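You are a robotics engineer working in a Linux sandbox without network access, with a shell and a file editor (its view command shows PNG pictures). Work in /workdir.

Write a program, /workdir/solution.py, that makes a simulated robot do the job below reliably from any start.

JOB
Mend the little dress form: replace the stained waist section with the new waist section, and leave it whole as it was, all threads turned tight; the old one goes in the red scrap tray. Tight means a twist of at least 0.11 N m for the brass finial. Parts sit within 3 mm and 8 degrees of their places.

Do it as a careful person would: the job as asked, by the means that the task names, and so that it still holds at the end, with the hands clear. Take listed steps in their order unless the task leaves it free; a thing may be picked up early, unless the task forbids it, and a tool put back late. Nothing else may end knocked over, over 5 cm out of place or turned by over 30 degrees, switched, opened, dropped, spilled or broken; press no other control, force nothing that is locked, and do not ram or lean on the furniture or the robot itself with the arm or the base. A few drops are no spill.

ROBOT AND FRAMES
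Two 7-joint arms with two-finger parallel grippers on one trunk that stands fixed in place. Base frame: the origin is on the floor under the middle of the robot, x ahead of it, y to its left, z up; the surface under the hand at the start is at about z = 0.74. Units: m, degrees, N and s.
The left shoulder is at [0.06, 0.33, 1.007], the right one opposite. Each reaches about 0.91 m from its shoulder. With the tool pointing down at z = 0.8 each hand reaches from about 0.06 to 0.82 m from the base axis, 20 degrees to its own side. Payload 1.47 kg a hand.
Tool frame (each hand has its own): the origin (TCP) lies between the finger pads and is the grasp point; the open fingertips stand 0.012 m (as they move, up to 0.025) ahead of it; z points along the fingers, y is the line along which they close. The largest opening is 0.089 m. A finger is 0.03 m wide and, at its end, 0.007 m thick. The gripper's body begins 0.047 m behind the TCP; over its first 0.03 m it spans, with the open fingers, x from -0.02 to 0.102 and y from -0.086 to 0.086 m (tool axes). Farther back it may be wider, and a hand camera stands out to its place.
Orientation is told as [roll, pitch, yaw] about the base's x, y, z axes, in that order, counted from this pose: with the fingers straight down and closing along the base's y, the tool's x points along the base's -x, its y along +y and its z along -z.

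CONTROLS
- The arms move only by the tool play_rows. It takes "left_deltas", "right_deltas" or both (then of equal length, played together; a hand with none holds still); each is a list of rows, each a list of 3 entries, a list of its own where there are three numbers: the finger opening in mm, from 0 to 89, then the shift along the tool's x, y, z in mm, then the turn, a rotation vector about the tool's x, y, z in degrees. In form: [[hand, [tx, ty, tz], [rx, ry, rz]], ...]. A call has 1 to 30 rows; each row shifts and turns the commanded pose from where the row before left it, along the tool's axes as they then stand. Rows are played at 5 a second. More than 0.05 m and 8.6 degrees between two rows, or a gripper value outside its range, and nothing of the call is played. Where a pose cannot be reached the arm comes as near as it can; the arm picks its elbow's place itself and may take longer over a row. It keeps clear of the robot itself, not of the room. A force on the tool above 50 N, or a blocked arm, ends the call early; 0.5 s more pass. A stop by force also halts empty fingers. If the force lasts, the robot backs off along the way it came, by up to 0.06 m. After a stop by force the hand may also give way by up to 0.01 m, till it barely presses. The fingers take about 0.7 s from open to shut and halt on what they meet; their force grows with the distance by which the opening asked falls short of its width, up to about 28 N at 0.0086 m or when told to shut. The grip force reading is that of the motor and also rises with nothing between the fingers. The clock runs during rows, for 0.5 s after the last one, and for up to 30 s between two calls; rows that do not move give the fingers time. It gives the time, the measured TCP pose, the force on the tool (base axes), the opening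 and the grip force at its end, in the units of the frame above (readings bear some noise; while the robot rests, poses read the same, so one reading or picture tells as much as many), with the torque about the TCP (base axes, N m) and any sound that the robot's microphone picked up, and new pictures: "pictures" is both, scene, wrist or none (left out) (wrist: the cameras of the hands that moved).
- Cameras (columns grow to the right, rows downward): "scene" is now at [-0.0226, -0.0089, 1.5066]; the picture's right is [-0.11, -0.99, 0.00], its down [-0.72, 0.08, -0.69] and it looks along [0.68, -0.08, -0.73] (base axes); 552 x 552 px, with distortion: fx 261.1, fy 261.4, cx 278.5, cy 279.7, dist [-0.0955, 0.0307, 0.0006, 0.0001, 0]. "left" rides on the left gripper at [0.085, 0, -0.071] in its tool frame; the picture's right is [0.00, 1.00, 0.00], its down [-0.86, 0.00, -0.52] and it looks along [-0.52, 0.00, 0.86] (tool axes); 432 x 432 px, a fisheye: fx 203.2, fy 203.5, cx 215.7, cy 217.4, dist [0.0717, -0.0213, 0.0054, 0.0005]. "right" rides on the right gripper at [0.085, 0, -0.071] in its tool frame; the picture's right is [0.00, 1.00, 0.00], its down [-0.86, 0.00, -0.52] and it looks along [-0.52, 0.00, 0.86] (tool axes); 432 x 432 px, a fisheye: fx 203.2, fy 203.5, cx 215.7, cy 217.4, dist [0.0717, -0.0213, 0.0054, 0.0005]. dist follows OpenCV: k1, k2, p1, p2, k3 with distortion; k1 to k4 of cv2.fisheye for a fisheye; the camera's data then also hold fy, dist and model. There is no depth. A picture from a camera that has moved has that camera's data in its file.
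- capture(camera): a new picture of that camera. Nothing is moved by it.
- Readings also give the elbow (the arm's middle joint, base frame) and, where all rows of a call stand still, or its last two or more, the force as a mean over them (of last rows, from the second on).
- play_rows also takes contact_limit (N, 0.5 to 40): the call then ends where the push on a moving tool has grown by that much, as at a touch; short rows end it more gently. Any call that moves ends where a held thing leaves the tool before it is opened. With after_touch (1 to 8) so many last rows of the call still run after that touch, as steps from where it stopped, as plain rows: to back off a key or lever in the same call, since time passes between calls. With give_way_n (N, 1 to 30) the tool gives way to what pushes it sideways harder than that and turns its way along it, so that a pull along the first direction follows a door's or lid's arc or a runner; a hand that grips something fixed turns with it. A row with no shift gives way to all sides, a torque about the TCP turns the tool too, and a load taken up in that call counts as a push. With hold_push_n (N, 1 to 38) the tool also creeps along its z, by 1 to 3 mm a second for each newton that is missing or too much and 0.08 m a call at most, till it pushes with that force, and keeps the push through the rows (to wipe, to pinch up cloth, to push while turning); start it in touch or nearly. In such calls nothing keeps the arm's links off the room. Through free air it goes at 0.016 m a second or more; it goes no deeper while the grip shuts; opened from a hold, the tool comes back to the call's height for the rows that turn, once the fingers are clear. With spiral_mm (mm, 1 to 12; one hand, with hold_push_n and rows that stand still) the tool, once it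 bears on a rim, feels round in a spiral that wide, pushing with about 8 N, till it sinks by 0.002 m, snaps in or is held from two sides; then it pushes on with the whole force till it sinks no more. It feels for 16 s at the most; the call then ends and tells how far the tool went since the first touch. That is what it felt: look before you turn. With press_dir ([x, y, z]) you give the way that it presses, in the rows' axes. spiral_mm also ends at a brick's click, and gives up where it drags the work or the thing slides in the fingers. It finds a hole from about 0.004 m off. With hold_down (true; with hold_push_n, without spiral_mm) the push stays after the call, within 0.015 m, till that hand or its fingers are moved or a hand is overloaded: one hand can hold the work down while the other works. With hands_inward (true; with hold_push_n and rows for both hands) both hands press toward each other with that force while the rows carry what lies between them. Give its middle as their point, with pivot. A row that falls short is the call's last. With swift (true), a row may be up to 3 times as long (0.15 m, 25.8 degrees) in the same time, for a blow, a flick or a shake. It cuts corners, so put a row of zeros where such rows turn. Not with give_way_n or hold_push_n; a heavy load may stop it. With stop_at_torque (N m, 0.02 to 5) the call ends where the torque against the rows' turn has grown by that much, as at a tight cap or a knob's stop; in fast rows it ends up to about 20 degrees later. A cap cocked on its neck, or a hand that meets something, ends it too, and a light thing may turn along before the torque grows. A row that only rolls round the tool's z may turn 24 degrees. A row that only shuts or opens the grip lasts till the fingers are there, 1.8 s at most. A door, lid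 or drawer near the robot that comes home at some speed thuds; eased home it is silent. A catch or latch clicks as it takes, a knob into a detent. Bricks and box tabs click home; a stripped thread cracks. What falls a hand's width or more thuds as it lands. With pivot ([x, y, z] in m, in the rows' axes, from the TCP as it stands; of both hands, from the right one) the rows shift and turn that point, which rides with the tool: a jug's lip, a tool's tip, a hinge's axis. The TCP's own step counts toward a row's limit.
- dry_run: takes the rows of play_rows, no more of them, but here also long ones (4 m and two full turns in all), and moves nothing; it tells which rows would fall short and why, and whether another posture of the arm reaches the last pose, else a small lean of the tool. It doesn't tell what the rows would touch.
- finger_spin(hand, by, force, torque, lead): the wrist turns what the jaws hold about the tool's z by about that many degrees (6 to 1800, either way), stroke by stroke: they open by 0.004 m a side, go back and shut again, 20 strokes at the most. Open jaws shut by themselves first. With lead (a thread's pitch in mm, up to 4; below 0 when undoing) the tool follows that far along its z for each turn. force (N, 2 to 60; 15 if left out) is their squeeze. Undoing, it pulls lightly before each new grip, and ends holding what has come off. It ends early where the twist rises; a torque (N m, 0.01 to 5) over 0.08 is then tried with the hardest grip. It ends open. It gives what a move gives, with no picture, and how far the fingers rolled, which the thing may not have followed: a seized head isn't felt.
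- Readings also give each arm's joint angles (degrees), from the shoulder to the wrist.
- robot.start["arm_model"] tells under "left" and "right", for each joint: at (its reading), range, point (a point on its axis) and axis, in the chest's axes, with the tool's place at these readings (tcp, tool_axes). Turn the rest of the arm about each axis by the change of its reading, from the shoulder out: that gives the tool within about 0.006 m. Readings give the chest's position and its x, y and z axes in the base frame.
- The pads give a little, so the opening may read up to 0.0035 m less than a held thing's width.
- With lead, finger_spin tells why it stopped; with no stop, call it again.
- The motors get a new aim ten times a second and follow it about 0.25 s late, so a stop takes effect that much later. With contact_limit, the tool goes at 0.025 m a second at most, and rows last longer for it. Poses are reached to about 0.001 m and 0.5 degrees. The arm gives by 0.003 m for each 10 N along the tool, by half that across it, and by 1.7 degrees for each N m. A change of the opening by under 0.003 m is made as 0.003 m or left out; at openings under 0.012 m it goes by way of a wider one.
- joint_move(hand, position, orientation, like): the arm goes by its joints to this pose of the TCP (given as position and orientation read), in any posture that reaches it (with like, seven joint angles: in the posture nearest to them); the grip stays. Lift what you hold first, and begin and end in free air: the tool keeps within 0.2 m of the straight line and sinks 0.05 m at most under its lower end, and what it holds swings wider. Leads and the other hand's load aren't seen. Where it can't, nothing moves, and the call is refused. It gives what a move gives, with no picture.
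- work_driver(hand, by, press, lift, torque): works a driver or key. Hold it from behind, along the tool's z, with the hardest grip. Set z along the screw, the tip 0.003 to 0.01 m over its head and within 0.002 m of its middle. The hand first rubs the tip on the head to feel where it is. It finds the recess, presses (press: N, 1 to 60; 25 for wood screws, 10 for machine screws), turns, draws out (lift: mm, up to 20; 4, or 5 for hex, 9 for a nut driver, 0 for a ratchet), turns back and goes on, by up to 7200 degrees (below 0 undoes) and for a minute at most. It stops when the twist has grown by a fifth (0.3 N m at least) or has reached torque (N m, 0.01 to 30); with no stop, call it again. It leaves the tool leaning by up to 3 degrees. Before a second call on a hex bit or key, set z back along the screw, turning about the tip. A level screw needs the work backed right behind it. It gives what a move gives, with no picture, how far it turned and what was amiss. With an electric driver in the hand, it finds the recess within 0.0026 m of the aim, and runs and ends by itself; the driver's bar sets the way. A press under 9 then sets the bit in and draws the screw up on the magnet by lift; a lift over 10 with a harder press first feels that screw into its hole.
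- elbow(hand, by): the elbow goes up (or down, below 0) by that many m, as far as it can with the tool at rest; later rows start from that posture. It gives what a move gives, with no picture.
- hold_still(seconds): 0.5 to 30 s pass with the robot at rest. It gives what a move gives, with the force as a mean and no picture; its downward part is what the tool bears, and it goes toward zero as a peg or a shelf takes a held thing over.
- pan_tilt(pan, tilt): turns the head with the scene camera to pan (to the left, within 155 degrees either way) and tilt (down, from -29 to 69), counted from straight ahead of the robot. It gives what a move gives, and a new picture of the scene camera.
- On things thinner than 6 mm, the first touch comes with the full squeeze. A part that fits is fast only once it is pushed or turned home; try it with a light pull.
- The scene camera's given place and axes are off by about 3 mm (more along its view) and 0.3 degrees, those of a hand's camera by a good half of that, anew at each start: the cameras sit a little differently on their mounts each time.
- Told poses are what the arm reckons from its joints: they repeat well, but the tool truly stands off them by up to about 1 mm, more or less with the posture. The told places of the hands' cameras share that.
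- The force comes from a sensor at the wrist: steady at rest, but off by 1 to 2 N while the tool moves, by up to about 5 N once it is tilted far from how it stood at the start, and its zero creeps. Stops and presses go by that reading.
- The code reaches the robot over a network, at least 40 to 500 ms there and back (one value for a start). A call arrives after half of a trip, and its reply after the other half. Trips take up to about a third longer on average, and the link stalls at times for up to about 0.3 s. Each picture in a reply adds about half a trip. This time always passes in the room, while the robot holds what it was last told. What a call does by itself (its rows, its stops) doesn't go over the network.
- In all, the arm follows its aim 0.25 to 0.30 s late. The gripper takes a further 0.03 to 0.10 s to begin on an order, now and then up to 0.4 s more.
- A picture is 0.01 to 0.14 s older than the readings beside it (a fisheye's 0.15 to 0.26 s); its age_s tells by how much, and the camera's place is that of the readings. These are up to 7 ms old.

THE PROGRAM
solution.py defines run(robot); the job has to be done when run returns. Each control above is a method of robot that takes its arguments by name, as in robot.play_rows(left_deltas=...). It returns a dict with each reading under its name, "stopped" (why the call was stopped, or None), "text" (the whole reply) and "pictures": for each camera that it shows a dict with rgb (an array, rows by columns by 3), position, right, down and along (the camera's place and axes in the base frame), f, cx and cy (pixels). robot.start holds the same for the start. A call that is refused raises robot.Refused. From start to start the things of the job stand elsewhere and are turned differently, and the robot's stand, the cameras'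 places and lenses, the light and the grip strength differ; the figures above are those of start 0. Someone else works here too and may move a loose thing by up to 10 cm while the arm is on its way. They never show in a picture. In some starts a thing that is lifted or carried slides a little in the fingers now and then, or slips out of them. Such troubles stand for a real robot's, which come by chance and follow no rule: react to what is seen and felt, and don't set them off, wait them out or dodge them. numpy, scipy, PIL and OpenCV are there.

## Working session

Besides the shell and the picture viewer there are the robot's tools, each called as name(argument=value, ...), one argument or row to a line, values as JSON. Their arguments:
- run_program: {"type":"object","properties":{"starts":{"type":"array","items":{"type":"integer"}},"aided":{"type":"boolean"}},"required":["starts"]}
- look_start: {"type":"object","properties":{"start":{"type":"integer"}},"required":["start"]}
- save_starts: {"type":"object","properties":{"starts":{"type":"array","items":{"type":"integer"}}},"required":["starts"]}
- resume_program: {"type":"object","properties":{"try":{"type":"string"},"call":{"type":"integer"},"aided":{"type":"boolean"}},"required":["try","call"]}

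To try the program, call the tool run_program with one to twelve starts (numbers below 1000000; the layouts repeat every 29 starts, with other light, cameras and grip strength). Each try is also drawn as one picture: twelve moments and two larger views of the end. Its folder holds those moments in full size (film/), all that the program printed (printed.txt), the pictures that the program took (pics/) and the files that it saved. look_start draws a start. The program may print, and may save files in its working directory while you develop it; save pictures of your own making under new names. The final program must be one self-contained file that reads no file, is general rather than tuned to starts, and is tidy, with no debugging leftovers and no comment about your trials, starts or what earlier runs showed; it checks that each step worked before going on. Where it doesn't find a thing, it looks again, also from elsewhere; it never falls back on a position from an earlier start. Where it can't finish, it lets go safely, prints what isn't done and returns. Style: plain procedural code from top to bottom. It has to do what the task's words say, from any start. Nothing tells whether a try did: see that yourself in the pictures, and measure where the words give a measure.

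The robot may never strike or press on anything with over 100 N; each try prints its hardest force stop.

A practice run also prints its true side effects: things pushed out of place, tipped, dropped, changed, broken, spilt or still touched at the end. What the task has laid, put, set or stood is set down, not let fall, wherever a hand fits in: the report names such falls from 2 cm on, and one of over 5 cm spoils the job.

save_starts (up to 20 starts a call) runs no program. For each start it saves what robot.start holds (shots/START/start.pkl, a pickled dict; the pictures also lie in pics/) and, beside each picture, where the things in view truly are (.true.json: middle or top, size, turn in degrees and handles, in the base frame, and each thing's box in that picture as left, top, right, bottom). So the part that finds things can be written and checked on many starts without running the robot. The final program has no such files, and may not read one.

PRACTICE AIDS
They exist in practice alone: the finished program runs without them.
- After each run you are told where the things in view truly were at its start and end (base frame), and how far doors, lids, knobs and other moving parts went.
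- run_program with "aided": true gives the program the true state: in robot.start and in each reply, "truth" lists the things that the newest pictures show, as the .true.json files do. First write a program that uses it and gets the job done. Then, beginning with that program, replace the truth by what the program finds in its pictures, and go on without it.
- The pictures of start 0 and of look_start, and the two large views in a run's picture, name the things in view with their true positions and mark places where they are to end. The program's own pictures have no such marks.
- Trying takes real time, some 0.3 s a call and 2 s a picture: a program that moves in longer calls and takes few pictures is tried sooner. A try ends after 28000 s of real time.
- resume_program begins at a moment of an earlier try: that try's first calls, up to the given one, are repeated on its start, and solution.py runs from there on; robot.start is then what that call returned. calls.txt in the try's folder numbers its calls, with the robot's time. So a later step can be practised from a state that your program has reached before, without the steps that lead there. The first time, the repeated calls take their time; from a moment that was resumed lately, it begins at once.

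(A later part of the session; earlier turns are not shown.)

```bash
cd /workdir && sed -n 420,830p dev/main.py
```

```text
    cv2.polylines(heights, [cells(BENCH['rim'])[:, ::-1].astype(np.int32)], True, TABLE + 0.025, 2)
    for name, pose in PLACE.items():
        if name != without:
            points = points_of(name, pose)
            cv2.fillConvexPoly(heights, cv2.convexHull(cells(points)[:, ::-1].astype(np.int32)), points[:, 2].max())
    heights[apart(around * [1, 1.35, 0], (0, 0)) < 0.049 if snug else distance < 0.058] = SEAT['neck'] + 0.008
    heights[distance < 0.025] = 1.012
    return cv2.dilate(heights, np.ones((3, 3)))


def hand_points(opening):
    """Points that fill the fingers, the gripper's body, the camera and the wrist, in the tool's axes."""
    half = opening / 2000
    boxes = [((-0.015, 0.015), (half, half + 0.01), (0, 0.02)), ((-0.015, 0.015), (half, half + 0.02), (-0.045, 0)),
             ((-0.02, 0.02), (0, 0.086), (-0.08, -0.047)), ((0.02, 0.11), (0, 0.035), (-0.11, -0.068)),
             ((-0.058, 0.04), (0, 0.04), (-0.12, -0.084)), ((-0.05, 0.05), (0, 0.05), (-0.3, -0.12))]
    points = np.vstack([np.stack(np.meshgrid(*(np.linspace(a, b, int((b - a) / 0.012) + 2) for a, b in box)), -1)
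                        .reshape(-1, 3) for box in boxes])
    return np.vstack([points, points * [1, -1, 1]])


def is_clear(heights, points, poses):
    for position, heading, tilt in poses:
        placed = points @ tool_axes(heading, tilt).T + position
        if np.any(placed[:, 2] < heights[tuple(cells(placed).T)]):
            return False
    return True


def bulk(hand, opening):
    points = hand_points(opening)
    return np.vstack([points, points_of(*HELD[hand])]) if hand in HELD else points


# ---------------------------------------------------------------- moving

def within_wrist(hand, heading):
    """The heading, counted within the one turn that this wrist can make."""
    return wrap(heading + 40 * SIDE[hand]) - 40 * SIDE[hand]


def measured_axes(hand):
    return Rotation.from_euler('xyz', READING[hand + '_orientation'], degrees=True).as_matrix() @ np.diag([-1, 1, -1])


def hand_pose(hand):
    axes = measured_axes(hand)
    heading = within_wrist(hand, bearing(axes[:, 1]) + 90)
    tilt = np.degrees(np.arctan2(axes[:, 2] @ towards(heading), -axes[2, 2]))
    return np.array(READING[hand + '_position']), heading, tilt


def raised(pose, height):
    return pose[0] + up(height), pose[1], pose[2]


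def poses_along(start, path, step, turn):
    poses = []
    for goal in path:
        swing = np.hypot(goal[1] - start[1], goal[2] - start[2])
        count = int(max(np.linalg.norm(goal[0] - start[0]) / step, swing / turn)) + 1
        poses += [tuple(a + (b - a) * k / count for a, b in zip(start, goal)) for k in range(1, count + 1)]
        start = goal
    return poses


def rows_along(hand, path, step, turn):
    position, axes, rows = hand_pose(hand)[0], measured_axes(hand), []
    for goal, heading, tilt in poses_along(hand_pose(hand), path, step, turn):
        goal_axes = tool_axes(heading, tilt)
        rows.append([GRIP[hand], (axes.T @ (goal - position) * 1000).tolist(),
                     Rotation.from_matrix(axes.T @ goal_axes).as_rotvec(degrees=True).tolist()])
        position, axes = goal, goal_axes
    return rows


def still(hand, count=1):
    return [[GRIP[hand], [0, 0, 0], [0, 0, 0]]] * count


def gap(hand):
    return READING[hand + '_finger_gap'] * 1000


def play(robot, hand, rows, **options):
    """Play rows; True if nothing stopped them. Raises Lost when a carried part leaves the fingers."""
    for first in range(0, len(rows), 30):
        READING.update(robot.play_rows(**{hand + '_deltas': rows[first:first + 30]}, **options))
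        record(hand, options)  #DBG
        if hand in HELD and (gap(hand) < GRIP[hand] + 5 or 'left the tool' in str(READING['stopped'])):
            say('SLIP', HELD[hand][0], state(hand), loud=True)  #DBG
            del HELD[hand]
            raise Lost
        if READING['stopped']:
            return False
    return True


def move(robot, hand, *path, step=0.04, **options):
    """Go through these poses in straight lines; True if the last one is reached."""
    unhindered = play(robot, hand, rows_along(hand, path, step, 7), **options)
    if unhindered and np.linalg.norm(hand_pose(hand)[0] - path[-1][0]) > 0.008: say('SHORT', path[-1], state(hand), loud=True)  #DBG
    return unhindered and np.linalg.norm(hand_pose(hand)[0] - path[-1][0]) < 0.008


def rise(robot, hand, height):
    move(robot, hand, raised(hand_pose(hand), height), step=0.02)


def rise_to(robot, hand, height):
    if hand_pose(hand)[0][2] < height - 0.002:
        rise(robot, hand, height - hand_pose(hand)[0][2])


def settle(robot, hand, pose):
    for _ in range(3):
        if np.linalg.norm(hand_pose(hand)[0] - pose[0]) > 0.0006 or abs(hand_pose(hand)[1] - pose[1]) > 1:
            move(robot, hand, pose, step=0.01)


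def set_grip(robot, hand, opening):
    GRIP[hand] = float(min(opening, 89))
    play(robot, hand, still(hand))


def route(hand, goal):
    """The lowest way to the goal that keeps the hand and its load off the things on the table."""
    start, heights, points = hand_pose(hand), height_map(), bulk(hand, max(gap(hand), GRIP[hand]))
    points = np.vstack([points, points + measured_axes(hand).T @ up(-0.01)])
    if is_clear(heights, points, poses_along(start, [goal], 0.015, 5)):
        return [goal]
    for level in (0.85, 0.95, SAFE_HEIGHT):
        first, last = (raised(pose, max(level - pose[0][2], 0)) for pose in (start, goal))
        if is_clear(heights, points, poses_along(first, [last], 0.015, 5)):
            break
    return [first, last, goal]


def go_to(robot, hand, goal, *onward):
    """Go to the goal if it and the onward poses are in reach from the arm's posture; True once there."""
    way = route(hand, goal)
    try:
        trial = robot.dry_run(**{hand + '_deltas': rows_along(hand, [*way, *onward], 0.25, 40)})
    except robot.Refused:
        return False
    if 'every row is in reach' not in trial['text']:
        return False
    there = move(robot, hand, *way)
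    if READING['stopped']:
        say('KNOCK', READING['stopped'], state(hand), loud=True)  #DBG
        rise(robot, hand, 0.06)
        BENCH['knocks'] += 1
        if BENCH['knocks'] > 2:
            raise Unfinished(f'the {hand} arm keeps meeting something')
    return there


def unwind(robot, hand, position, heading):
    """Swing the arm into a posture like its first one; False if it finds no way from here."""
    say('UNWIND', state(hand), READING[hand + '_joint angles'], loud=True)  #DBG
    try:
        READING.update(robot.joint_move(hand=hand, position=position.tolist(), orientation=[0, 0, wrap(heading + 180)],
                                        like=robot.start[hand + '_joint angles']))
    except robot.Refused:
        say('NO WAY', loud=True)  #DBG
        return False
    record(hand, {})  #DBG
    return True


def rest(robot, hand):
    """Take the hand up and to its own side, out of the other's way, and unwind the arm if need be."""
    position, heading = np.array([0.27, 0.45 * SIDE[hand], 1.27]), -130 * SIDE[hand]
    there = np.linalg.norm(hand_pose(hand)[0] - position) < 0.02 or go_to(robot, hand, (position, heading, 0))
    if there and READING[hand + '_joint angles'][5] >= 0:
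        return
    rise_to(robot, hand, 1.17)
    for share in (0, 0.2, 0.3, 0.5, 1, 1):
        if hand_pose(hand)[0][2] > 1.11 and unwind(robot, hand, position, heading):
            return
        _, wound, tilt = hand_pose(hand)
        move(robot, hand, (position, wound + share * (heading - wound), tilt - share * tilt))
    if np.linalg.norm(hand_pose(hand)[0] - position) > 0.1:
        raise Unfinished(f'the {hand} arm cannot get clear of the table')


def travel(robot, hand, goal, *onward):
    """Go to the goal with the other hand out of the way, an empty hand also by way of its resting place."""
    if any(abs(heading + 40 * SIDE[hand]) > 165 for _, heading, _ in (goal, *onward)):
        return False
    rest(robot, 'left' if hand == 'right' else 'right')
    if go_to(robot, hand, goal, *onward):
        return True
    if hand in HELD:
        return False
    rest(robot, hand)
    return go_to(robot, hand, goal, *onward)


def look(robot, hand):
    play(robot, hand, still(hand), pictures='wrist')
    return view_of(READING['pictures'][hand], hand)


# ---------------------------------------------------------------- finding things

def hand_for(point):
    return 'left' if point[1] > 0 else 'right'


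def overviews(robot, near):
    """Pictures of the table from one high place after another, the nearest first."""
    places = sorted([(0.42, 0.05, 0), (0.42, 0.3, 0), (0.42, -0.2, 0)], key=lambda place: apart(place, near))
    for x, y, tilt in places + [(0.5, 0.15, -15), (0.36, -0.05, 20)]:
        hand = next(iter(HELD), hand_for((x, y)))
        if travel(robot, hand, (np.array([x, y, 1.09]), -170 * SIDE[hand], tilt)):
            yield look(robot, hand)


def survey(robot):
    """Find the form, the trays and the free part of the table."""
    views = [view_of(robot.start['pictures'][hand], hand) for hand in SIDE]
    for shift in ([0.05, 0.08, 0], [-0.08, 0.05, 0.03], [0.1, -0.08, 0], None):
        centre, rim = spot_form(views), spot_tray(views)
        if centre is not None and rim is not None:
            break
        if shift is None:
            raise Unfinished('the dress form or the red tray is not to be seen')
        position, heading, tilt = hand_pose('left')
        move(robot, 'left', (position + shift, heading, tilt))
        views.append(look(robot, 'left'))
    map_table(views)
    FORM.update(pose=(centre, turned(-90)), parts=['old waist', *UPPER_PARTS[::-1]], bias=[])
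    BENCH.update(rim=rim, tray=rim.mean(0), spares=centre, turner=hand_for(centre), knocks=0)
    green = np.max([smooth(likeness(from_above(view, TABLE + 0.008), 'green'), 0.11) for view in views], 0)
    score = green * np.max([colour_patches(view, 'new waist') for view in views], 0)
    BENCH['spares'] = GRID[np.unravel_index(score.argmax(), score.shape)]
    say('survey', centre, BENCH['tray'], BENCH['spares'], BENCH['edge'])  #DBG


def body_top():
    return min(SEAT['neck'], SEAT[FORM['parts'][-1]] + 0.022) if FORM['parts'] else SEAT['new waist']


def see_form(view, afresh=False):
    """Update the form's pose from a picture, in which it may have one more section on; False if it does not show."""
    shapes = [body_up_to(top) for top in {body_top(), min(body_top() + 0.022, SEAT['neck'])}]
    pose, quality = best_of(fit(view, shape, FORM['pose'], STANDING) for shape in shapes)
    if afresh or quality < 0.6:
        centres = [centre for centre in (pose[0], spot_form([view])) if centre is not None]
        yaws = bearing(FORM['pose'][1][:, 0]) + (np.arange(0, 360, 30) if afresh else np.array([-25, 0, 25]))
        pose, quality = best_of(fit(view, shape, (centre, turned(yaw)), STANDING)
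                                for shape in shapes for centre in centres for yaw in yaws)
    say('form', pose[0], round(bearing(pose[1][:, 0]), 1), 'q%.2f' % quality, true('form', pose))  #DBG
    if quality > 0.4:
        FORM['pose'] = pose
    return quality > 0.4


def watch_form(robot, hand, viewpoint, afresh=False):
    """Go to the pose that viewpoint() gives and look at the form, till it is seen to stand still there."""
    elsewhere = overviews(robot, FORM['pose'][0])
    for _ in range(TRIES):
        before = FORM['pose']
        if not travel(robot, hand, viewpoint()):
            rest(robot, hand)
            continue
        view = look(robot, hand)
        if not see_form(view, afresh):
            if not any(see_form(other, afresh) for other in elsewhere):
                break
        elif apart(before[0], FORM['pose'][0]) < 0.008 and before[1][:, 0] @ FORM['pose'][1][:, 0] > 0.995:
            return view
    raise Unfinished('the dress form is not to be seen standing')


def plan_row():
    """Choose the hand that carries the parts and the line on the table where they wait."""
    yaw = bearing(FORM['pose'][1][:, 0])
    hand = 'left' if wrap(2 * yaw + 184) > 0 else 'right'
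    x = min(FORM['pose'][0][0] - 0.15, BENCH['tray'][0] - 0.16, 0.37)
    BENCH.update({'carrier': hand, 'row x': max(x, 0.32, BENCH['edge'] + 0.07), 'row yaw': 90 * np.sign(yaw),
                  'turn': 0 if yaw * SIDE[hand] < 0 else 180})
    say('row', BENCH['carrier'], BENCH['turner'], BENCH['row x'])  #DBG


def grip_on(hand, name, pose, heading, tilt):
    """The hand pose that takes an upright part, with the finger tips just above its underside."""
    lean = np.radians(tilt)
    height = 0.0247 * np.cos(lean) + 0.015 * abs(np.sin(lean)) + 0.0012
    position = at_height(centre_of(name, pose), pose[0][2] + height) - 0.0115 * np.sin(lean) * towards(heading)
    return position, within_wrist(hand, heading), tilt


def side_grip(name, pose):
    return grip_on(BENCH['carrier'], name, pose, bearing(pose[1][:, 0]) + BENCH['turn'], SIDE_TILT)


def on_post(height):
    return at_height(FORM['pose'][0], height), FORM['pose'][1]


def facing_on_post(name):
    """A part's axes on the post. The neck's go through its flats, as it rolls in a grip on its corners."""
    return turned(180 / NECK_FACETS * SIDE[BENCH['carrier']] * (name == 'neck')) @ FORM['pose'][1]


def loose_seat(name):
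    """The height to which the part slides down the post."""
    return SEAT[name] + THREAD_LENGTH * (name == 'finial')


def over_post():
    position, heading, tilt = side_grip('neck', on_post(1.018))
    return position - 0.03 * towards(heading), heading, tilt


def beside_post():
    """From here the form shows past a part in the hand."""
    position, heading, tilt = side_grip('neck', on_post(STUD_TOP + 0.008))
    return position - 0.09 * towards(heading) - [0.11, 0, 0], heading, tilt


def height_on_post(view, name):
    """The height of the part's underside if it is on the post, else None."""
    seat, scores = loose_seat(name), {}
    for height in [seat] + [height for height in (BAR_TOP, STUD_TOP) if height > seat]:
        expected, gain = on_post(height), 0
        if height == seat and name not in ROUND_PARTS:
            without, with_it = (fit(view, body_up_to(top), FORM['pose'], STANDING) for top in (seat, seat + 0.022))
            expected, gain = (at_height(with_it[0][0], seat), with_it[0][1]), with_it[1] - without[1]
        pose, quality = fit(view, SHAPE[name], expected, NEAR_BY, with_hole=False)
        scores[height] = quality + gain - 40 * np.linalg.norm(pose[0] - expected[0])
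    say('on post', name, {h: round(q, 2) for h, q in scores.items()})  #DBG
    return max(scores, key=scores.get) if max(scores.values()) > 0.41 else None


def check_post(robot, name):
    """Look whether the part is on the post, and note how high."""
    if name in FORM['parts']:
        FORM['parts'].remove(name)
    FORM['height'] = height_on_post(watch_form(robot, BENCH['carrier'], beside_post), name)
    if FORM['height'] is not None:
        FORM['parts'].append(name)
    return FORM['height'] is not None


def look_closely(robot, point, side):
    """A close, slanting picture of a place on the table: from this side if there is room, else from another."""
    hand = hand_for(point)
    GRIP[hand] = 89.0
    for heading in (side, side + 25, side - 25, side + 180, -170 * SIDE[hand], -90 * SIDE[hand]):
        for height, distance in ((0.87, 0.06), (0.95, 0.11), (SAFE_HEIGHT, 0.17)):
            viewpoint = at_height(point + distance * towards(heading), height), within_wrist(hand, heading), 0
            if is_clear(height_map(), hand_points(89), [raised(viewpoint, -0.02)]) and travel(robot, hand, viewpoint):
                return look(robot, hand)
    return None


def inspect(robot, name, pose):
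    """Look whether the part lies about here, from one side and then the other, till it shows which way round."""
    PLACE.pop(name, None)
    face = -pose[1][:, 1]
    for attempt in range(3):
        view = look_closely(robot, pose[0], bearing(face))
        found, quality = best_of(spot_part(view, name, pose[0], 0.06) if view else ())
        say('inspect', name, describe(found), 'q%.2f' % quality, found and stripe_vote(view, name, found), true(name, found))  #DBG
        if quality > GOOD_FIT:
            pose = PLACE[name] = found
            if name in ROUND_PARTS or stripe_vote(view, name, pose) > 0:
                break
        elif attempt or not view:
            break
        face = pose[1][:, 1] * np.sign(pose[1][:, 1] @ (pose[0] - view['position']))
    return name in PLACE


def search(robot, name, near):
    """Look over the table for a part, from one place after another."""
    PLACE.pop(name, None)
    for view in overviews(robot, near):
        found = spot_part(view, name, near, 0.55)
        say('search', name, [(describe(pose), round(quality, 2)) for pose, quality in found])  #DBG
        if any(quality > 0.35 and inspect(robot, name, pose) for pose, quality in found[:2]):
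            return
    raise Unfinished(f'the {name} is not to be found')


def follow(view, name):
    """Update a part's place from a close picture; gives how far it has moved."""
    before = PLACE[name]
    pose, quality = with_slant(view, name, *fit(view, SHAPE[name], before, LEVEL))
    if quality < GOOD_FIT:
        pose, quality = best_of(spot_part(view, name, before[0], 0.14))
        if quality > GOOD_FIT and name not in ROUND_PARTS and pose[1][:, 0] @ before[1][:, 0] < 0.5:
            quality = 0
    say('follow', name, describe(pose), 'q%.2f' % quality, true(name, pose))  #DBG
    if quality < GOOD_FIT:
        raise Lost
    PLACE[name] = at_height(pose[0], pose[0][2] + floor_at(pose[0]) - points_of(name, pose)[:, 2].min()), pose[1]
    return apart(centre_of(name, pose), centre_of(name, before))


def check_camera(view, hand, name):
    """A section on the table stands at a known height: correct the camera's place by it."""
    if name in UPPER_PARTS and name not in ROUND_PARTS and LENS[hand]['checks'] < 4:
        error = fit(view, SHAPE[name], PLACE[name], LEVEL)[0][0][2] - PLACE[name][0][2]
        LENS[hand]['checks'] += 1
        LENS[hand]['shift'] = LENS[hand]['shift'] - camera_axes(view) @ up(error / LENS[hand]['checks'])
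        say('lens', LENS[hand]['shift'] * 1000)  #DBG
```

```bash
cd /workdir && sed -n 830,1200p dev/main.py
```

```text
def held_pose(hand):
    position, axes = HELD[hand][1]
    return hand_pose(hand)[0] + measured_axes(hand) @ position, measured_axes(hand) @ axes


def hold(hand, name, pose):
    axes = measured_axes(hand)
    HELD[hand] = name, (axes.T @ (pose[0] - hand_pose(hand)[0]), axes.T @ pose[1])


def see_held(view, hand):
    """Measure how the part sits in the fingers; False if that does not show."""
    name, expected = HELD[hand][0], held_pose(hand)
    ahead = 0.008 * towards(hand_pose(hand)[1])
    starts = [(expected[0] + shift, expected[1]) for shift in (0, ahead, -ahead, up(-0.008))]
    pose, quality = best_of(fit(view, SHAPE[name], start, ANY_WAY) for start in starts)
    lean = np.degrees(np.arccos(min(pose[1][2, 2], 1)))  #DBG
    if name in ROUND_PARTS:
        pose = pose[0], Rotation.align_vectors([pose[1][:, 2]], [expected[1][:, 2]])[0].as_matrix() @ expected[1]
    if pose[1][2, 2] > np.cos(np.radians(13 if name in ROUND_PARTS else 6)):
        level = turned(bearing(pose[1][:, 0]))
        position = fit(view, SHAPE[name], (pose[0], level), LEVEL)[0][0]
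        has_slid = abs(position[2] - expected[0][2]) > 0.004
        pose = position if has_slid else at_height(position, expected[0][2]), level
    say('held', name, 'moved', ((pose[0] - expected[0]) * 1000).round(1), 'lean %.1f q%.2f' % (lean, quality), true(name, pose))  #DBG
    if quality > 0.35:
        hold(hand, name, pose)
    return quality > 0.35


# ---------------------------------------------------------------- turning the finial

def twist(robot, hand, angle, rate=24, pitch=0, shift=(0, 0, 0), **options):
    """Turn the hand about the upright through its grasp point, clockwise from above, sinking a pitch (mm) a turn."""
    lean = np.radians(BENCH['lean'])
    down = np.array([-np.sin(lean), 0, np.cos(lean)])
    count = int(np.ceil(abs(angle) / min(rate, 8 if lean else 24))) or 8
    if 'hold_push_n' in options:
        options['press_dir'] = down.tolist()
    way = down * pitch * angle / 360 + measured_axes(hand).T @ shift * 1000
    return play(robot, hand, [[GRIP[hand], (way / count).tolist(), (down * angle / count).tolist()]] * count, **options)


def plan_strokes(robot):
    """Choose the least lean of the hand at which it can work round the finial."""
    hand, centre = BENCH['turner'], FORM['pose'][0]
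    middle = bearing(centre - [0.06, 0.33 * SIDE[hand], 0])
    for lean, swing in ((0, 120), (20, 55), (30, 40)):
        if travel(robot, hand, *((at_height(centre, SAFE_HEIGHT), middle + k * swing, lean) for k in (0, -1, 1))):
            BENCH.update(lean=lean, swing=swing, middle=middle)
            say('strokes', lean, swing, middle)  #DBG
            return
    raise Unfinished('the finial is out of reach')


def see_finial(view, near):
    starts = [near] + [near + 0.008 * towards(way) for way in range(0, 360, 60)]
    pose, quality = best_of(fit(view, SHAPE['finial'], (start, np.eye(3)), LEVEL) for start in starts)
    say('finial', pose[0], 'q%.2f' % quality, true('finial', pose))  #DBG
    return pose[0] if quality > 0.4 else None


def centre_on_finial(robot):
    """Put the open fingers round the finial and give the middle of its underside.

    Looks from three sides tell the finial's place apart from the camera's mounting error.
    """
    hand, middle, swing, lean = (BENCH[key] for key in ('turner', 'middle', 'swing', 'lean'))
    GRIP[hand] = 60.0
    for _ in range(3):
        view = watch_form(robot, hand, lambda: (at_height(FORM['pose'][0], SAFE_HEIGHT), middle, lean))
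        near = see_finial(view, on_post(SEAT['finial'] + 0.003)[0])
        if near is None or not move(robot, hand, (at_height(near, 1.003), middle, lean), step=0.005, contact_limit=3):
            continue
        seen, terms = [], []
        for heading in (middle, middle - swing, middle + swing):
            twist(robot, hand, hand_pose(hand)[1] - heading)
            seen.append(see_finial(look(robot, hand), near))
            terms.append(np.hstack([np.eye(2), turned(heading)[:2, :2]]))
        if all(place is not None for place in seen):
            solution = np.linalg.lstsq(np.vstack(terms), np.array(seen)[:, :2].ravel(), rcond=None)[0]
            say('centre', solution, true('finial', (at_height(solution, np.mean(seen, 0)[2]), None)))  #DBG
            return at_height(solution, np.mean(seen, 0)[2])
    raise Unfinished('the finial is not to be seen on the post')


def grip_finial(robot, centre, heading, lift):
    """Go round with open fingers and take the finial, which stands this much over its seat."""
    hand, lean = BENCH['turner'], BENCH['lean']
    set_grip(robot, hand, 42)
    twist(robot, hand, hand_pose(hand)[1] - heading)
    height = grip_on(hand, 'finial', on_post(SEAT['finial'] + max(lift, 0.001) + 0.002), heading, lean)[0][2]
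    settle(robot, hand, (at_height(centre, height), heading, lean))
    set_grip(robot, hand, 13)
    if abs(gap(hand) - SHAPE['finial']['width']) > 4:
        raise Unfinished('the fingers do not find the finial')


def leave_finial(robot):
    set_grip(robot, BENCH['turner'], 60)
    rise_to(robot, BENCH['turner'], SAFE_HEIGHT)


def unscrew_finial(robot, lift=0):
    """Turn the finial till a light pull lifts it, and leave it standing on the stud.

    A finial that binds at the start of the thread is run in a little first.
    """
    hand, middle, swing = (BENCH[key] for key in ('turner', 'middle', 'swing'))
    centre, binds = centre_on_finial(robot), lift > 0
    if not lift:
        FORM['tight height'] = centre[2]
        grip_finial(robot, centre, middle - swing, lift)
        twist(robot, hand, 0, hold_push_n=4)
        twist(robot, hand, -30, rate=2, hold_push_n=4, stop_at_torque=0.3)
    for _ in range(int(4000 / (2 * swing))):
        near_end = lift > 0.85 * THREAD_LENGTH
        if near_end and binds:
            say('EASE', loud=True)  #DBG
            grip_finial(robot, centre, middle + swing, lift)
            twist(robot, hand, min(2 * swing, 110), pitch=1, stop_at_torque=0.15)
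        grip_finial(robot, centre, middle - swing, lift)
        start = hand_pose(hand)[1]
        binds = not twist(robot, hand, -2 * swing, pitch=1, stop_at_torque=0.1 if near_end else 0.22)
        lift = min(lift + (hand_pose(hand)[1] - start) / 360000, THREAD_LENGTH)
        say('unscrew', round(lift * 360000), binds, state(hand), true_finial())  #DBG
        if lift > 0.85 * THREAD_LENGTH:
            pose = hand_pose(hand)
            free = move(robot, hand, raised(pose, 0.0025), step=0.001, contact_limit=3)
            say('pull', free, state(hand))  #DBG
            move(robot, hand, pose, step=0.002)
            if free:
                leave_finial(robot)
                FORM['height'] = loose_seat('finial')
                return
    raise Unfinished('the finial does not come loose')


def tighten(robot, centre, lift):
    """Turn the finial home in small steps, pressing the form on the table and yielding sideways; gives its twist."""
    hand, heading, twists = BENCH['turner'], BENCH['middle'] + 40, []
    set_grip(robot, hand, 42)
    twist(robot, hand, hand_pose(hand)[1] - heading)
    play(robot, hand, still(hand, 2))
    idle_force, idle_twist = np.array(READING[hand + '_ft_force']), READING[hand + '_moment'][2]
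    grip_finial(robot, centre, heading, lift)
    for angle in [0] + [6] * 13:
        strain = at_height(READING[hand + '_ft_force'] - idle_force, 0)
        twist(robot, hand, angle, rate=3, shift=0.0003 * strain, hold_push_n=5)
        twists.append(READING[hand + '_moment'][2] - idle_twist)
        if twists[-1] > FIRM or sum(value > TIGHT for value in twists) == 3:
            break
    say('tighten', np.round(twists, 2), state(hand))  #DBG
    return max(twists)


def screw_on_finial(robot):
    """Screw the finial down from where it stands on the stud till it is as low as it was; gives its twist."""
    hand, middle, swing = (BENCH[key] for key in ('turner', 'middle', 'swing'))
    rest(robot, hand)
    centre = centre_on_finial(robot)
    lift = centre[2] - FORM['tight height']
    for stroke in range(int(5000 / (2 * swing))):
        grip_finial(robot, centre, middle + swing, lift)
        start = hand_pose(hand)[1]
        if stroke * 2 * swing < 400:
            unhindered = twist(robot, hand, 2 * swing, rate=15, hold_push_n=2, stop_at_torque=0.1)
        elif lift > 0.0025:
            unhindered = twist(robot, hand, 2 * swing, pitch=1, stop_at_torque=0.08)
        else:
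            unhindered = twist(robot, hand, 2 * swing, rate=8, hold_push_n=5, stop_at_torque=0.1)
        lift -= (start - hand_pose(hand)[1]) / 360000
        say('screw %.1f' % (lift * 1000), unhindered, state(hand), true_finial())  #DBG
        borne = 0 if unhindered else tighten(robot, centre, lift)
        if borne > TIGHT:
            leave_finial(robot)
            if centre_on_finial(robot)[2] > FORM['tight height'] + 0.002:
                raise Unfinished('the finial binds before it is down')
            leave_finial(robot)
            return borne
    raise Unfinished('the finial does not get tight')


# ---------------------------------------------------------------- handling the parts

def opening_for(name):
    return min(SHAPE[name]['width'] + 25, 89.0)


def close_on(robot, hand, name, pose):
    """Shut the fingers; True if what they meet is as wide as the part."""
    width = SHAPE[name]['width']
    set_grip(robot, hand, max(width - 16, 13))
    say('grip', name, state(hand))  #DBG
    if abs(gap(hand) - width) > 5:
        set_grip(robot, hand, opening_for(name))
        return False
    hold(hand, name, pose)
    return True


def release(robot, hand):
    name = HELD.pop(hand)[0]
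    set_grip(robot, hand, max(opening_for(name), gap(hand) + 18))


def carrying_to(hand, goal, heading, tilt):
    """The hand pose that brings the held part's underside to the goal."""
    return goal - tool_axes(heading, tilt) @ HELD[hand][1][0], heading, tilt


def lowered_to(hand, point, heading, tilt):
    """The hand pose that rests the held part on the table with its centre over the point."""
    name, (position, axes) = HELD[hand]
    pose = tool_axes(heading, tilt) @ position, tool_axes(heading, tilt) @ axes
    lowest = points_of(name, pose)[:, 2].min()
    return at_height(point - centre_of(name, pose), floor_at(point) - lowest), heading, tilt


def nearer_hand_first(point):
    return sorted(SIDE, key=lambda hand: -SIDE[hand] * point[1])


def as_if_upright(name, pose):
    """A stand-in for a part that lies upside down or on its side: where to grip it, and the heading of that grip."""
    position, axes = pose
    if abs(axes[2, 2]) > 0.7:
        middle, heading = centre_of(name, pose), bearing(axes[:, 0])
    else:
        middle, heading = position + axes[:, 2] * 0.009, bearing(axes[:, 2])
    return at_height(middle, floor_at(middle)), heading


def turning_grips(name, pose):
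    """Grips that bring a fallen part upright: hand, hand pose, and the tilt at which it is to be set down."""
    middle, way = as_if_upright(name, pose)
    for hand in nearer_hand_first(middle):
        if pose[1][2, 2] < -0.7:
            for heading in (way, way + 180):
                if SIDE[hand] * towards(heading)[1] < 0.3:
                    position = middle - 0.008 * towards(heading)
                    yield hand, grip_on(hand, name, (position, np.eye(3)), heading, -40), SIDE_TILT
        else:
            back = -40 if pose[1][2, 2] < -0.3 else -30
            for swing, tilt, tilt_after in ((0, back, SIDE_TILT), (180, SIDE_TILT, back)):
                position, *angles = grip_on(hand, name, (middle, np.eye(3)), way + swing, tilt)
                yield hand, (at_height(middle + 0.017 * towards(way), position[2]), *angles), tilt_after


def ways_to_take(name, pose):
    """Grips for a part on the table, the best first: hand, hand pose, and the tilt at which it is to be set down.

    The tilt is None for the grip in which the part can go straight on the post.
    """
    upright = pose[1][2, 2] > 0.7
    if upright:
        for swing in (0, 30, -30, 60, -60) if name in ROUND_PARTS else (0,):
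            facing = turned(BENCH['row yaw'] + swing) if name in ROUND_PARTS else pose[1]
            yield BENCH['carrier'], side_grip(name, (pose[0], facing)), None if pose[1][2, 2] > 0.997 else SIDE_TILT
    else:
        yield from turning_grips(name, pose)
    middle, way = as_if_upright(name, pose)
    headings = range(0, 360, 30) if name in ROUND_PARTS and abs(pose[1][2, 2]) > 0.7 else (way, way + 180)
    for hand in nearer_hand_first(middle):
        for tilt in (0, 25, -20, 50):
            for heading in sorted(headings, key=lambda heading: SIDE[hand] * towards(heading)[1]):
                yield hand, grip_on(hand, name, pose if upright else (middle, np.eye(3)), heading, tilt), tilt


def is_on_end(name, axes):
    return name not in ROUND_PARTS and abs(axes[2, 2]) < 0.5


def has_room(heights, name, point, axes):
    """Whether a part that is laid here, turned like this, can be taken again with the grip that it then needs."""
    if axes[2, 2] > 0.3 or is_on_end(name, axes):
        grips = [side_grip(name, (at_height(point, TABLE), turned(BENCH['row yaw'])))]
    else:
        grips = [grip for hand, grip, _ in turning_grips(name, (point, axes)) if SIDE[hand] * point[1] > -0.05]
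    return any(is_clear(heights, hand_points(opening_for(name)), [grip]) for grip in grips)


def row_poses(hand, tilt):
    """Hand poses that lay the held part on bare table, the nearest to its place in the row first."""
    name, (_, axes) = HELD[hand]
    side = SIDE[BENCH['carrier']]
    heading = within_wrist(hand, BENCH['row yaw'] - bearing(tool_axes(0, tilt) @ axes[:, 1]) + 90)
    lead = 0.04 * is_on_end(name, tool_axes(0, tilt) @ axes)
    any_way_round = name in ROUND_PARTS or lead or abs(axes[1, 1]) < 0.9
    headings = [-90 * SIDE[hand], -30 * SIDE[hand], hand_pose(hand)[1]] if any_way_round else [heading]
    slot = np.array([BENCH['row x'], 0.035 + side * (0.145 - ROW[name]), 0])
    shifts = [np.array([x, y, 0]) for x in (0, 0.04, -0.03, 0.08) for y in np.arange(-0.6, 0.61, 0.025)
              if abs(slot[1] + y) < 0.58]
    bare, heights = smooth(BENCH['bare'], 0.08) > 0.9, height_map()
    for shift in sorted(shifts, key=np.linalg.norm):
        point = slot + shift
        if bare[tuple(cells(point))] and floor_at(point) == TABLE and heights[apart(GRID, point) < 0.035].max() == 0:
            yield from (lowered_to(hand, point + lead * towards(heading), heading, tilt) for heading in headings
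                        if has_room(heights, name, point, tool_axes(heading, tilt) @ axes)
                        and (not lead or heights[apart(GRID, point) < 0.06].max() == 0))


def tray_poses(hand, tilt):
    """Hand poses that lay the held part in the middle of the red tray."""
    for swing in (0, -15, 15, -30, 30, -45, 45, 60, -60, 90, -90, 120, -120):
        yield lowered_to(hand, BENCH['tray'] @ np.eye(2, 3), (-45 if hand == 'left' else 70) + swing, tilt)


def lay_flat(robot, hand):
    """Draw back a section that stands on its end, so that it swivels in the fingers and lies down."""
    position, heading, tilt = hand_pose(hand)
    name, point = HELD[hand][0], at_height(position - 0.02 * towards(heading), TABLE)
    move(robot, hand, (position - 0.028 * towards(heading), heading, tilt), step=0.002,
         hold_push_n=8, press_dir=(-measured_axes(hand)[2]).tolist())
    say('LAY FLAT', name, state(hand), loud=True)  #DBG
    release(robot, hand)
    rise(robot, hand, 0.06)
    if not inspect(robot, name, (point, turned(heading))):
        raise Lost


def set_down(robot, hand, poses):
    """Lower the held part at the first of these hand poses that is free, till it touches, and let go."""
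    name, heights, tried = HELD[hand][0], height_map(), []
    for pose in poses:
        if len(tried) == TRIES:
            break
        if any(apart(pose[0], other[0]) < 0.05 for other in tried):
            continue
        if is_clear(heights, bulk(hand, opening_for(name)), [pose]) and travel(robot, hand, raised(pose, 0.04), pose):
            move(robot, hand, raised(pose, -0.008), step=0.004, contact_limit=2.5)
            say('down', name, round((hand_pose(hand)[0][2] - pose[0][2]) * 1000, 1), state(hand))  #DBG
            if hand_pose(hand)[0][2] > pose[0][2] + 0.015:
                tried.append(pose)
                rise(robot, hand, 0.03)
                continue
            if is_on_end(name, held_pose(hand)[1]):
                return lay_flat(robot, hand)
            rise(robot, hand, 0.0005)
            position, axes = PLACE[name] = held_pose(hand)
            if axes[2, 2] > 0.7:
                PLACE[name] = at_height(position, floor_at(position)), turned(bearing(axes[:, 0]))
            release(robot, hand)
            rise(robot, hand, 0.06)
            view = look(robot, hand)
            follow(view, name)
            return check_camera(view, hand, name)
    raise Unfinished(f'there is no room to set the {name} down')


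def pinch_opening(name, heading):
    return float(np.ptp(points_of(name, PLACE[name]) @ towards(heading + 90)) * 1000 + 20)


def roomy_ways(name):
    """The directions in which a part gets more room, the best first."""
    centre = centre_of(name, PLACE[name])
    free = (height_map(without=name) == 0) & BENCH['top'] & (apart(GRID, BENCH['spares']) > 0.08)
    room = np.minimum(cv2.distanceTransform(np.uint8(free), cv2.DIST_L2, 5) * CELL, 0.05)
    room += 0.3 * np.minimum(apart(GRID, FORM['pose'][0]), 0.2) - 0.05 * GRID[..., 0]
    ways = [towards(way) for way in range(0, 360, 15)]
    return sorted(ways, key=lambda way: -room[tuple(cells(centre + np.outer([0.03, 0.06, 0.09], way)).T)].sum())[:13]


def ways_to_drag(name, distance):
    """Free ways to drag a part: pinched, pushed or pressed on its top. Gives manner, hand, opening and two poses."""
    points, centre = points_of(name, PLACE[name]), centre_of(name, PLACE[name])
    with_part, without_part = height_map(snug=True), height_map(without=name, snug=True)
    levels = {'pinch': points[:, 2].min() + 0.004, 'push': centre[2] - 0.004, 'press': points[:, 2].max()}
```

```bash
cd /workdir && sed -n 1200,1544p dev/main.py
```

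```text
    levels = {'pinch': points[:, 2].min() + 0.004, 'push': centre[2] - 0.004, 'press': points[:, 2].max()}
    headings = as_if_upright(name, PLACE[name])[1] + np.array([0, 180, 90, 270, 30, 210, 60, 240, 120, 300, 150, 330])
    for manner, way, heading in product(levels, roomy_ways(name), headings):
        opening = pinch_opening(name, heading) if manner == 'pinch' else 0.0
        behind = ((centre - points) @ way).max() + 0.033 if manner == 'push' else 0
        fingers, place = hand_points(max(opening, 30)), (at_height(centre - behind * way, levels[manner]), np.eye(3))
        for tilt, hand in product((55, 25, 0, -20) if opening <= 89 else (), nearer_hand_first(centre)):
            start = grip_on(hand, name, place, heading, tilt)
            end = start[0] + distance * way, *start[1:]
            if (is_clear(with_part if behind else without_part, fingers, [start])
                    and is_clear(without_part, fingers, poses_along(start, [end], 0.02, 5))):
                yield manner, hand, opening, start, end


def lift_from_tray(robot, name):
    """Pinch a part whichever way there is room and lay it in the row; False if there is no such way."""
    heights, way = height_map(without=name), as_if_upright(name, PLACE[name])[1]
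    centre = at_height(centre_of(name, PLACE[name]), points_of(name, PLACE[name])[:, 2].min() + 0.004)
    for tilt, swing, hand in product((0, 25, -20), (0, 90, 30, -30, 60, -60), nearer_hand_first(centre)):
        heading = wrap(2 * (way + swing + 70 * SIDE[hand])) / 2 - 70 * SIDE[hand]
        opening, grip = pinch_opening(name, heading), grip_on(hand, name, (centre, np.eye(3)), heading, tilt)
        if opening <= 89 and is_clear(heights, hand_points(opening), [grip]):
            GRIP[hand] = opening
            if travel(robot, hand, raised(grip, 0.04), grip):
                move(robot, hand, grip, step=0.004, contact_limit=2.5)
                set_grip(robot, hand, 13)
                say('LIFT', name, opening, grip, state(hand), loud=True)  #DBG
                hold(hand, name, PLACE.pop(name))
                rise(robot, hand, 0.04)
                set_down(robot, hand, row_poses(hand, tilt))
                return True
    return False


def drag_clear(robot, name):
    """Get a part out of a tight corner, or away from the form's foot. A tray may come along, so there it is lifted."""
    in_tray = floor_at(centre_of(name, PLACE[name])) == TRAY_FLOOR
    if in_tray and lift_from_tray(robot, name):
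        return
    for manner, hand, opening, start, end in ways_to_drag(name, 0.03 if in_tray else 0.09):
        GRIP[hand] = opening
        if travel(robot, hand, raised(start, 0.03), start, end):
            move(robot, hand, raised(start, -0.01 * (manner == 'press')), step=0.004, contact_limit=2.5)
            set_grip(robot, hand, min(opening, 13))
            say('DRAG', manner, name, opening, start, end[0], state(hand), loud=True)  #DBG
            pressing = {'hold_push_n': 3, 'press_dir': (-measured_axes(hand)[2]).tolist()}
            move(robot, hand, (at_height(end[0], hand_pose(hand)[0][2]), *end[1:]), step=0.005,
                 **(pressing if manner == 'press' else {'contact_limit': 8}))
            say('dragged', state(hand))  #DBG
            set_grip(robot, hand, opening)
            rise(robot, hand, 0.06)
            if not inspect(robot, name, (PLACE[name][0] + 0.7 * (end[0] - start[0]), PLACE[name][1])):
                raise Lost
            return
    raise Unfinished(f'the {name} lies where no hand can take it')


def check_neighbours(robot, name):
    """Find again the parts that lie near this one, which may have been shifted."""
    for other, pose in list(PLACE.items()):
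        if other != name and apart(pose[0], PLACE[name][0]) < 0.15 and not inspect(robot, other, pose):
            search(robot, other, pose[0])


def approach(robot, name):
    """Take a hand over the part, for the first grip that is free and in reach."""
    for _ in range(3):
        heights, points = height_map(without=name), hand_points(opening_for(name))
        for hand, grip, tilt_after in ways_to_take(name, PLACE[name]):
            GRIP[hand] = opening_for(name)
            if is_clear(heights, points, [grip]) and travel(robot, hand, raised(grip, 0.06), grip):
                say('take', name, hand, grip, tilt_after)  #DBG
                return hand, grip, tilt_after
        drag_clear(robot, name)
    raise Unfinished(f'the {name} does not get out of its corner')


def take_from_table(robot, name):
    """Take a part as it lies. Gives the hand, and the tilt at which it has to be set down first, if any."""
    misses = 0
    for _ in range(2 * TRIES):
        hand, grip, tilt_after = approach(robot, name)
        if follow(look(robot, hand), name) > 0.003:
            continue
        lowered = move(robot, hand, grip, step=0.005, contact_limit=3)
        if lowered or hand_pose(hand)[0][2] < grip[0][2] + 0.006:
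            if not lowered:
                rise(robot, hand, 0.004)
            pose = PLACE[name]
            if name in ROUND_PARTS:
                spin = wrap(grip[1] - BENCH['turn'] - bearing(pose[1][:, 0])) if pose[1][2, 2] > 0.7 else 0
                pose = pose[0], turned(spin) @ pose[1]
            if follow(look(robot, hand), name) < 0.005 and close_on(robot, hand, name, pose):
                del PLACE[name]
                rise(robot, hand, 0.04)
                return hand, tilt_after
        rise(robot, hand, 0.06)
        misses += 1
        if misses == 2:
            check_neighbours(robot, name)
        elif misses == 4:
            drag_clear(robot, name)
    raise Unfinished(f'the {name} could not be picked up')


def lift_off(robot, hand, grip, height):
    """Draw the held part up over the stud; where it binds, put it back and give False."""
    pull = 4 if HELD[hand][0] == 'finial' else 7
    for _ in range(3):
        start = hand_pose(hand)[0][2]
        if move(robot, hand, raised(grip, STUD_TOP + 0.008 - height), step=0.005, contact_limit=pull):
            return True
        say('BINDS', state(hand), loud=True)  #DBG
        if hand_pose(hand)[0][2] < start + 0.003:
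            break
    move(robot, hand, grip, step=0.004, contact_limit=12)
    release(robot, hand)
    return False


def take_from_post(robot, name):
    """Lift the topmost part off the post and learn from it where the post is."""
    hand = BENCH['carrier']
    for _ in range(3):
        GRIP[hand], gripped = opening_for(name), False
        watch_form(robot, hand, over_post)
        height = FORM.get('height') or SEAT[name]
        grip = side_grip(name, on_post(height))
        move(robot, hand, (at_height(grip[0], hand_pose(hand)[0][2]), *grip[1:]), raised(grip, 0.03))
        if move(robot, hand, grip, step=0.005, contact_limit=3):
            pose, quality = fit(look(robot, hand), SHAPE[name], on_post(height), LEVEL, with_hole=False)
            say('top', name, describe(pose), 'q%.2f' % quality, true(name, pose))  #DBG
            if quality > 0.35 and apart(pose[0], FORM['pose'][0]) < 0.008:
                facing = facing_on_post(name) if name in ROUND_PARTS else pose[1]
                grip = side_grip(name, (at_height(pose[0], height), facing))
                settle(robot, hand, grip)
                gripped = close_on(robot, hand, name, (pose[0], facing))
        if gripped and lift_off(robot, hand, grip, height):
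            break
        rise_to(robot, hand, SAFE_HEIGHT)
        if gripped and name == 'finial':
            rest(robot, BENCH['turner'])
            unscrew_finial(robot, THREAD_LENGTH)
    else:
        raise Lost
    FORM['parts'].remove(name)
    FORM['height'] = None
    travel(robot, hand, beside_post())
    view = look(robot, hand)
    see_held(view, hand)
    if name in ROUND_PARTS and not LENS[hand]['shift'].any():
        LENS[hand]['shift'] = np.array([-HELD[hand][1][0][1], 0, 0])
        say('lens shift', LENS[hand]['shift'])  #DBG
    elif see_form(view) and LENS[hand]['checks'] and apart(pose[0], FORM['pose'][0]) < 0.005:
        FORM['bias'].append(at_height(pose[0] - FORM['pose'][0], 0))
        say('bias', (FORM['bias'][-1] * 1000).round(1))  #DBG


def take(robot, name):
    """Get the part into the carrying hand, in the grip that fits on the post."""
    if name in FORM['parts']:
        return take_from_post(robot, name)
    for _ in range(TRIES):
        hand, tilt_after = take_from_table(robot, name)
        if tilt_after is None:
            return None
        set_down(robot, hand, row_poses(hand, tilt_after))
        if name not in ROUND_PARTS and not inspect(robot, name, PLACE[name]):
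            raise Lost
    raise Unfinished(f'the {name} could not be set upright')


def slide_down(robot, hand, seated):
    """Lower the held part along the post, feeling for the hole where it rests; True once it is seated."""
    name = HELD[hand][0]
    near_enough = seated + (0.0025 if name == 'finial' else 0.005)
    for _ in range(4):
        position, heading, tilt = hand_pose(hand)
        options = {} if name == 'finial' else {'give_way_n': 1.5}
        move(robot, hand, (at_height(position, seated - 0.004), heading, tilt), step=0.004,
             contact_limit=2.5 if name == 'finial' else 4, **options)
        say('slide', name, round((hand_pose(hand)[0][2] - seated) * 1000, 1), state(hand))  #DBG
        if hand_pose(hand)[0][2] < near_enough:
            return True
        play(robot, hand, still(hand, 3), hold_push_n=4, spiral_mm=4, press_dir=(-measured_axes(hand)[2]).tolist())
        say('SPIRAL', name, round((hand_pose(hand)[0][2] - seated) * 1000, 1), state(hand))  #DBG
        if hand_pose(hand)[0][2] < near_enough:
            return True
        if hand_pose(hand)[0][2] > position[2] - 0.002:
            break
    return False


def put_on_post(robot, name):
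    """Thread the held part on the post and let go; where it does not go on, take it back to the row."""
    hand = BENCH['carrier']
    for _ in range(3):
        if not see_held(watch_form(robot, hand, beside_post), hand):
            break
        axes = held_pose(hand)[1]
        _, heading, tilt = hand_pose(hand)
        heading += wrap(bearing(facing_on_post(name)[:, 0]) - bearing(axes[:, 0]))
        post = FORM['pose'][0] + (np.median(FORM['bias'], 0) if FORM['bias'] else 0)
        above = carrying_to(hand, at_height(post, STUD_TOP + 0.006), heading, tilt)
        if axes[2, 2] < 0.999 or np.linalg.norm(above[0] - side_grip(name, on_post(STUD_TOP + 0.006))[0]) > 0.012:
            break
        move(robot, hand, raised(above, 0.008))
        see_held(look(robot, hand), hand)
        above = carrying_to(hand, at_height(post, STUD_TOP + 0.004), heading, tilt)
        settle(robot, hand, above)
        say('above', name, true('form', (post, None)), state(hand))  #DBG
        if slide_down(robot, hand, above[0][2] - STUD_TOP - 0.004 + loose_seat(name)):
            release(robot, hand)
            rise_to(robot, hand, SAFE_HEIGHT)
            if not check_post(robot, name):
                raise Lost
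            return
        clear = at_height(hand_pose(hand)[0], above[0][2] + 0.008), heading, tilt
        move(robot, hand, clear, step=0.005, contact_limit=8)
    set_down(robot, hand, row_poses(hand, hand_pose(hand)[2]))


def recover(robot, name):
    """Take the hands away from a part that got out of them, and find it again."""
    hand = min(SIDE, key=lambda hand: READING[hand + '_position'][2])
    near = hand_pose(hand)[0]
    say('RECOVER', name, near, loud=True)  #DBG
    set_grip(robot, hand, 89)
    rise_to(robot, hand, near[2] + 0.06 if apart(near, FORM['pose'][0]) > 0.08 else SAFE_HEIGHT)
    PLACE.pop(name, None)
    if apart(near, FORM['pose'][0]) > 0.2 or not check_post(robot, name):
        search(robot, name, near)


def see_tray(view):
    rim = spot_tray([view])
    if rim is not None:
        BENCH.update(rim=rim, tray=rim.mean(0))


def is_at(name, goal):
    if goal == 'post':
        return name in FORM['parts'] and FORM['height'] == loose_seat(name)
    if goal == 'tray':
        return name in PLACE and all(cv2.pointPolygonTest(np.float32(BENCH['rim']), point[:2].tolist(), False) > 0
                                     for point in points_of(name, PLACE[name])[::6])
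    return name in PLACE and abs(PLACE[name][0][0] - BENCH['row x']) < 0.1 and PLACE[name][1][2, 2] > 0.7


def bring(robot, name, goal):
    """Bring a part to the 'row', the 'tray' or the 'post', from wherever it is."""
    say('----', name, goal)  #DBG
    for _ in range(TRIES):
        try:
            take(robot, name)
            hand = BENCH['carrier']
            if goal == 'post':
                put_on_post(robot, name)
            elif goal == 'tray':
                see_tray(look(robot, hand))
                set_down(robot, hand, tray_poses(hand, SIDE_TILT))
            else:
                set_down(robot, hand, row_poses(hand, SIDE_TILT))
        except Lost:
            recover(robot, name)
        if is_at(name, goal):
            return
    raise Unfinished(f'the {name} did not get to the {goal}')


def check_tray(robot):
    """Look whether the old waist still lies in the red tray, and bring it back if not."""
    for view in overviews(robot, BENCH['tray']):
        see_tray(view)
        pose, quality = fit(view, SHAPE['old waist'], PLACE['old waist'], LEVEL)
        say('tray check', describe(pose), 'q%.2f' % quality, true('old waist', pose))  #DBG
        if quality > GOOD_FIT and is_at('old waist', 'tray'):
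            return
    search(robot, 'old waist', BENCH['tray'])
    if not is_at('old waist', 'tray'):
        bring(robot, 'old waist', 'tray')


# ---------------------------------------------------------------- the job

def let_go(robot, hand):
    """Set down what the hand holds: in the row, or else on whatever is right under it."""
    position, heading, tilt = hand_pose(hand)
    try:
        if apart(position, FORM['pose'][0]) < 0.05:
            move(robot, hand, (at_height(position, SAFE_HEIGHT), heading, tilt), contact_limit=8)
        set_down(robot, hand, row_poses(hand, tilt))
    except Unfinished:
        position, heading, tilt = hand_pose(hand)
        move(robot, hand, (at_height(position, TABLE), heading, tilt), step=0.005, contact_limit=3)
        release(robot, hand)


def finish(robot):
    """Set down whatever is still held and take both hands clear."""
    for hand in list(HELD):
        try:
            let_go(robot, hand)
        except (Lost, robot.Refused):
            HELD.pop(hand, None)
    for hand in sorted(SIDE, key=lambda hand: READING[hand + '_position'][2]) if 'tray' in BENCH else ():
        try:
            set_grip(robot, hand, max(GRIP[hand], 70))
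            rise_to(robot, hand, SAFE_HEIGHT)
            rest(robot, hand)
        except (Unfinished, robot.Refused) as reason:
            print(f'The {hand} hand is not back at rest: {reason}.')


def run(robot):
    for knowledge in (READING, GRIP, LENS, HELD, PLACE, FORM, BENCH):
        knowledge.clear()
    READING.update(robot.start)
    GRIP.update(left=89.0, right=89.0)
    record('left', {})  #DBG
    try:
        survey(robot)
        hand = BENCH['turner']
        watch_form(robot, hand, lambda: (at_height(FORM['pose'][0] - [0.07, 0, 0], SAFE_HEIGHT), -130 * SIDE[hand], 0),
                   afresh=True)
        plan_row()
        if not inspect(robot, 'new waist', (at_height(BENCH['spares'], TRAY_FLOOR), turned(-90))):
            search(robot, 'new waist', BENCH['spares'])
        plan_strokes(robot)
        unscrew_finial(robot)
        for name in UPPER_PARTS:
            bring(robot, name, 'row')
        bring(robot, 'old waist', 'tray')
        for name in ['new waist', *UPPER_PARTS[::-1]]:
            bring(robot, name, 'post')
        borne = screw_on_finial(robot)
        check_tray(robot)
        print(f'The dress form is mended; its finial bore a twist of {borne:.2f} N m.')
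    except (Unfinished, robot.Refused) as reason:
        print(f'Not finished: {reason}. On the post: {", ".join(FORM.get("parts", [])) or "nothing"}.')
        say('UNFINISHED', reason, traceback.format_exc())  #DBG
    except Exception:  #DBG
        say('CRASH', traceback.format_exc()); print('CRASH', traceback.format_exc()[-300:])  #DBG
    finish(robot)
    close_log()  #DBG
```

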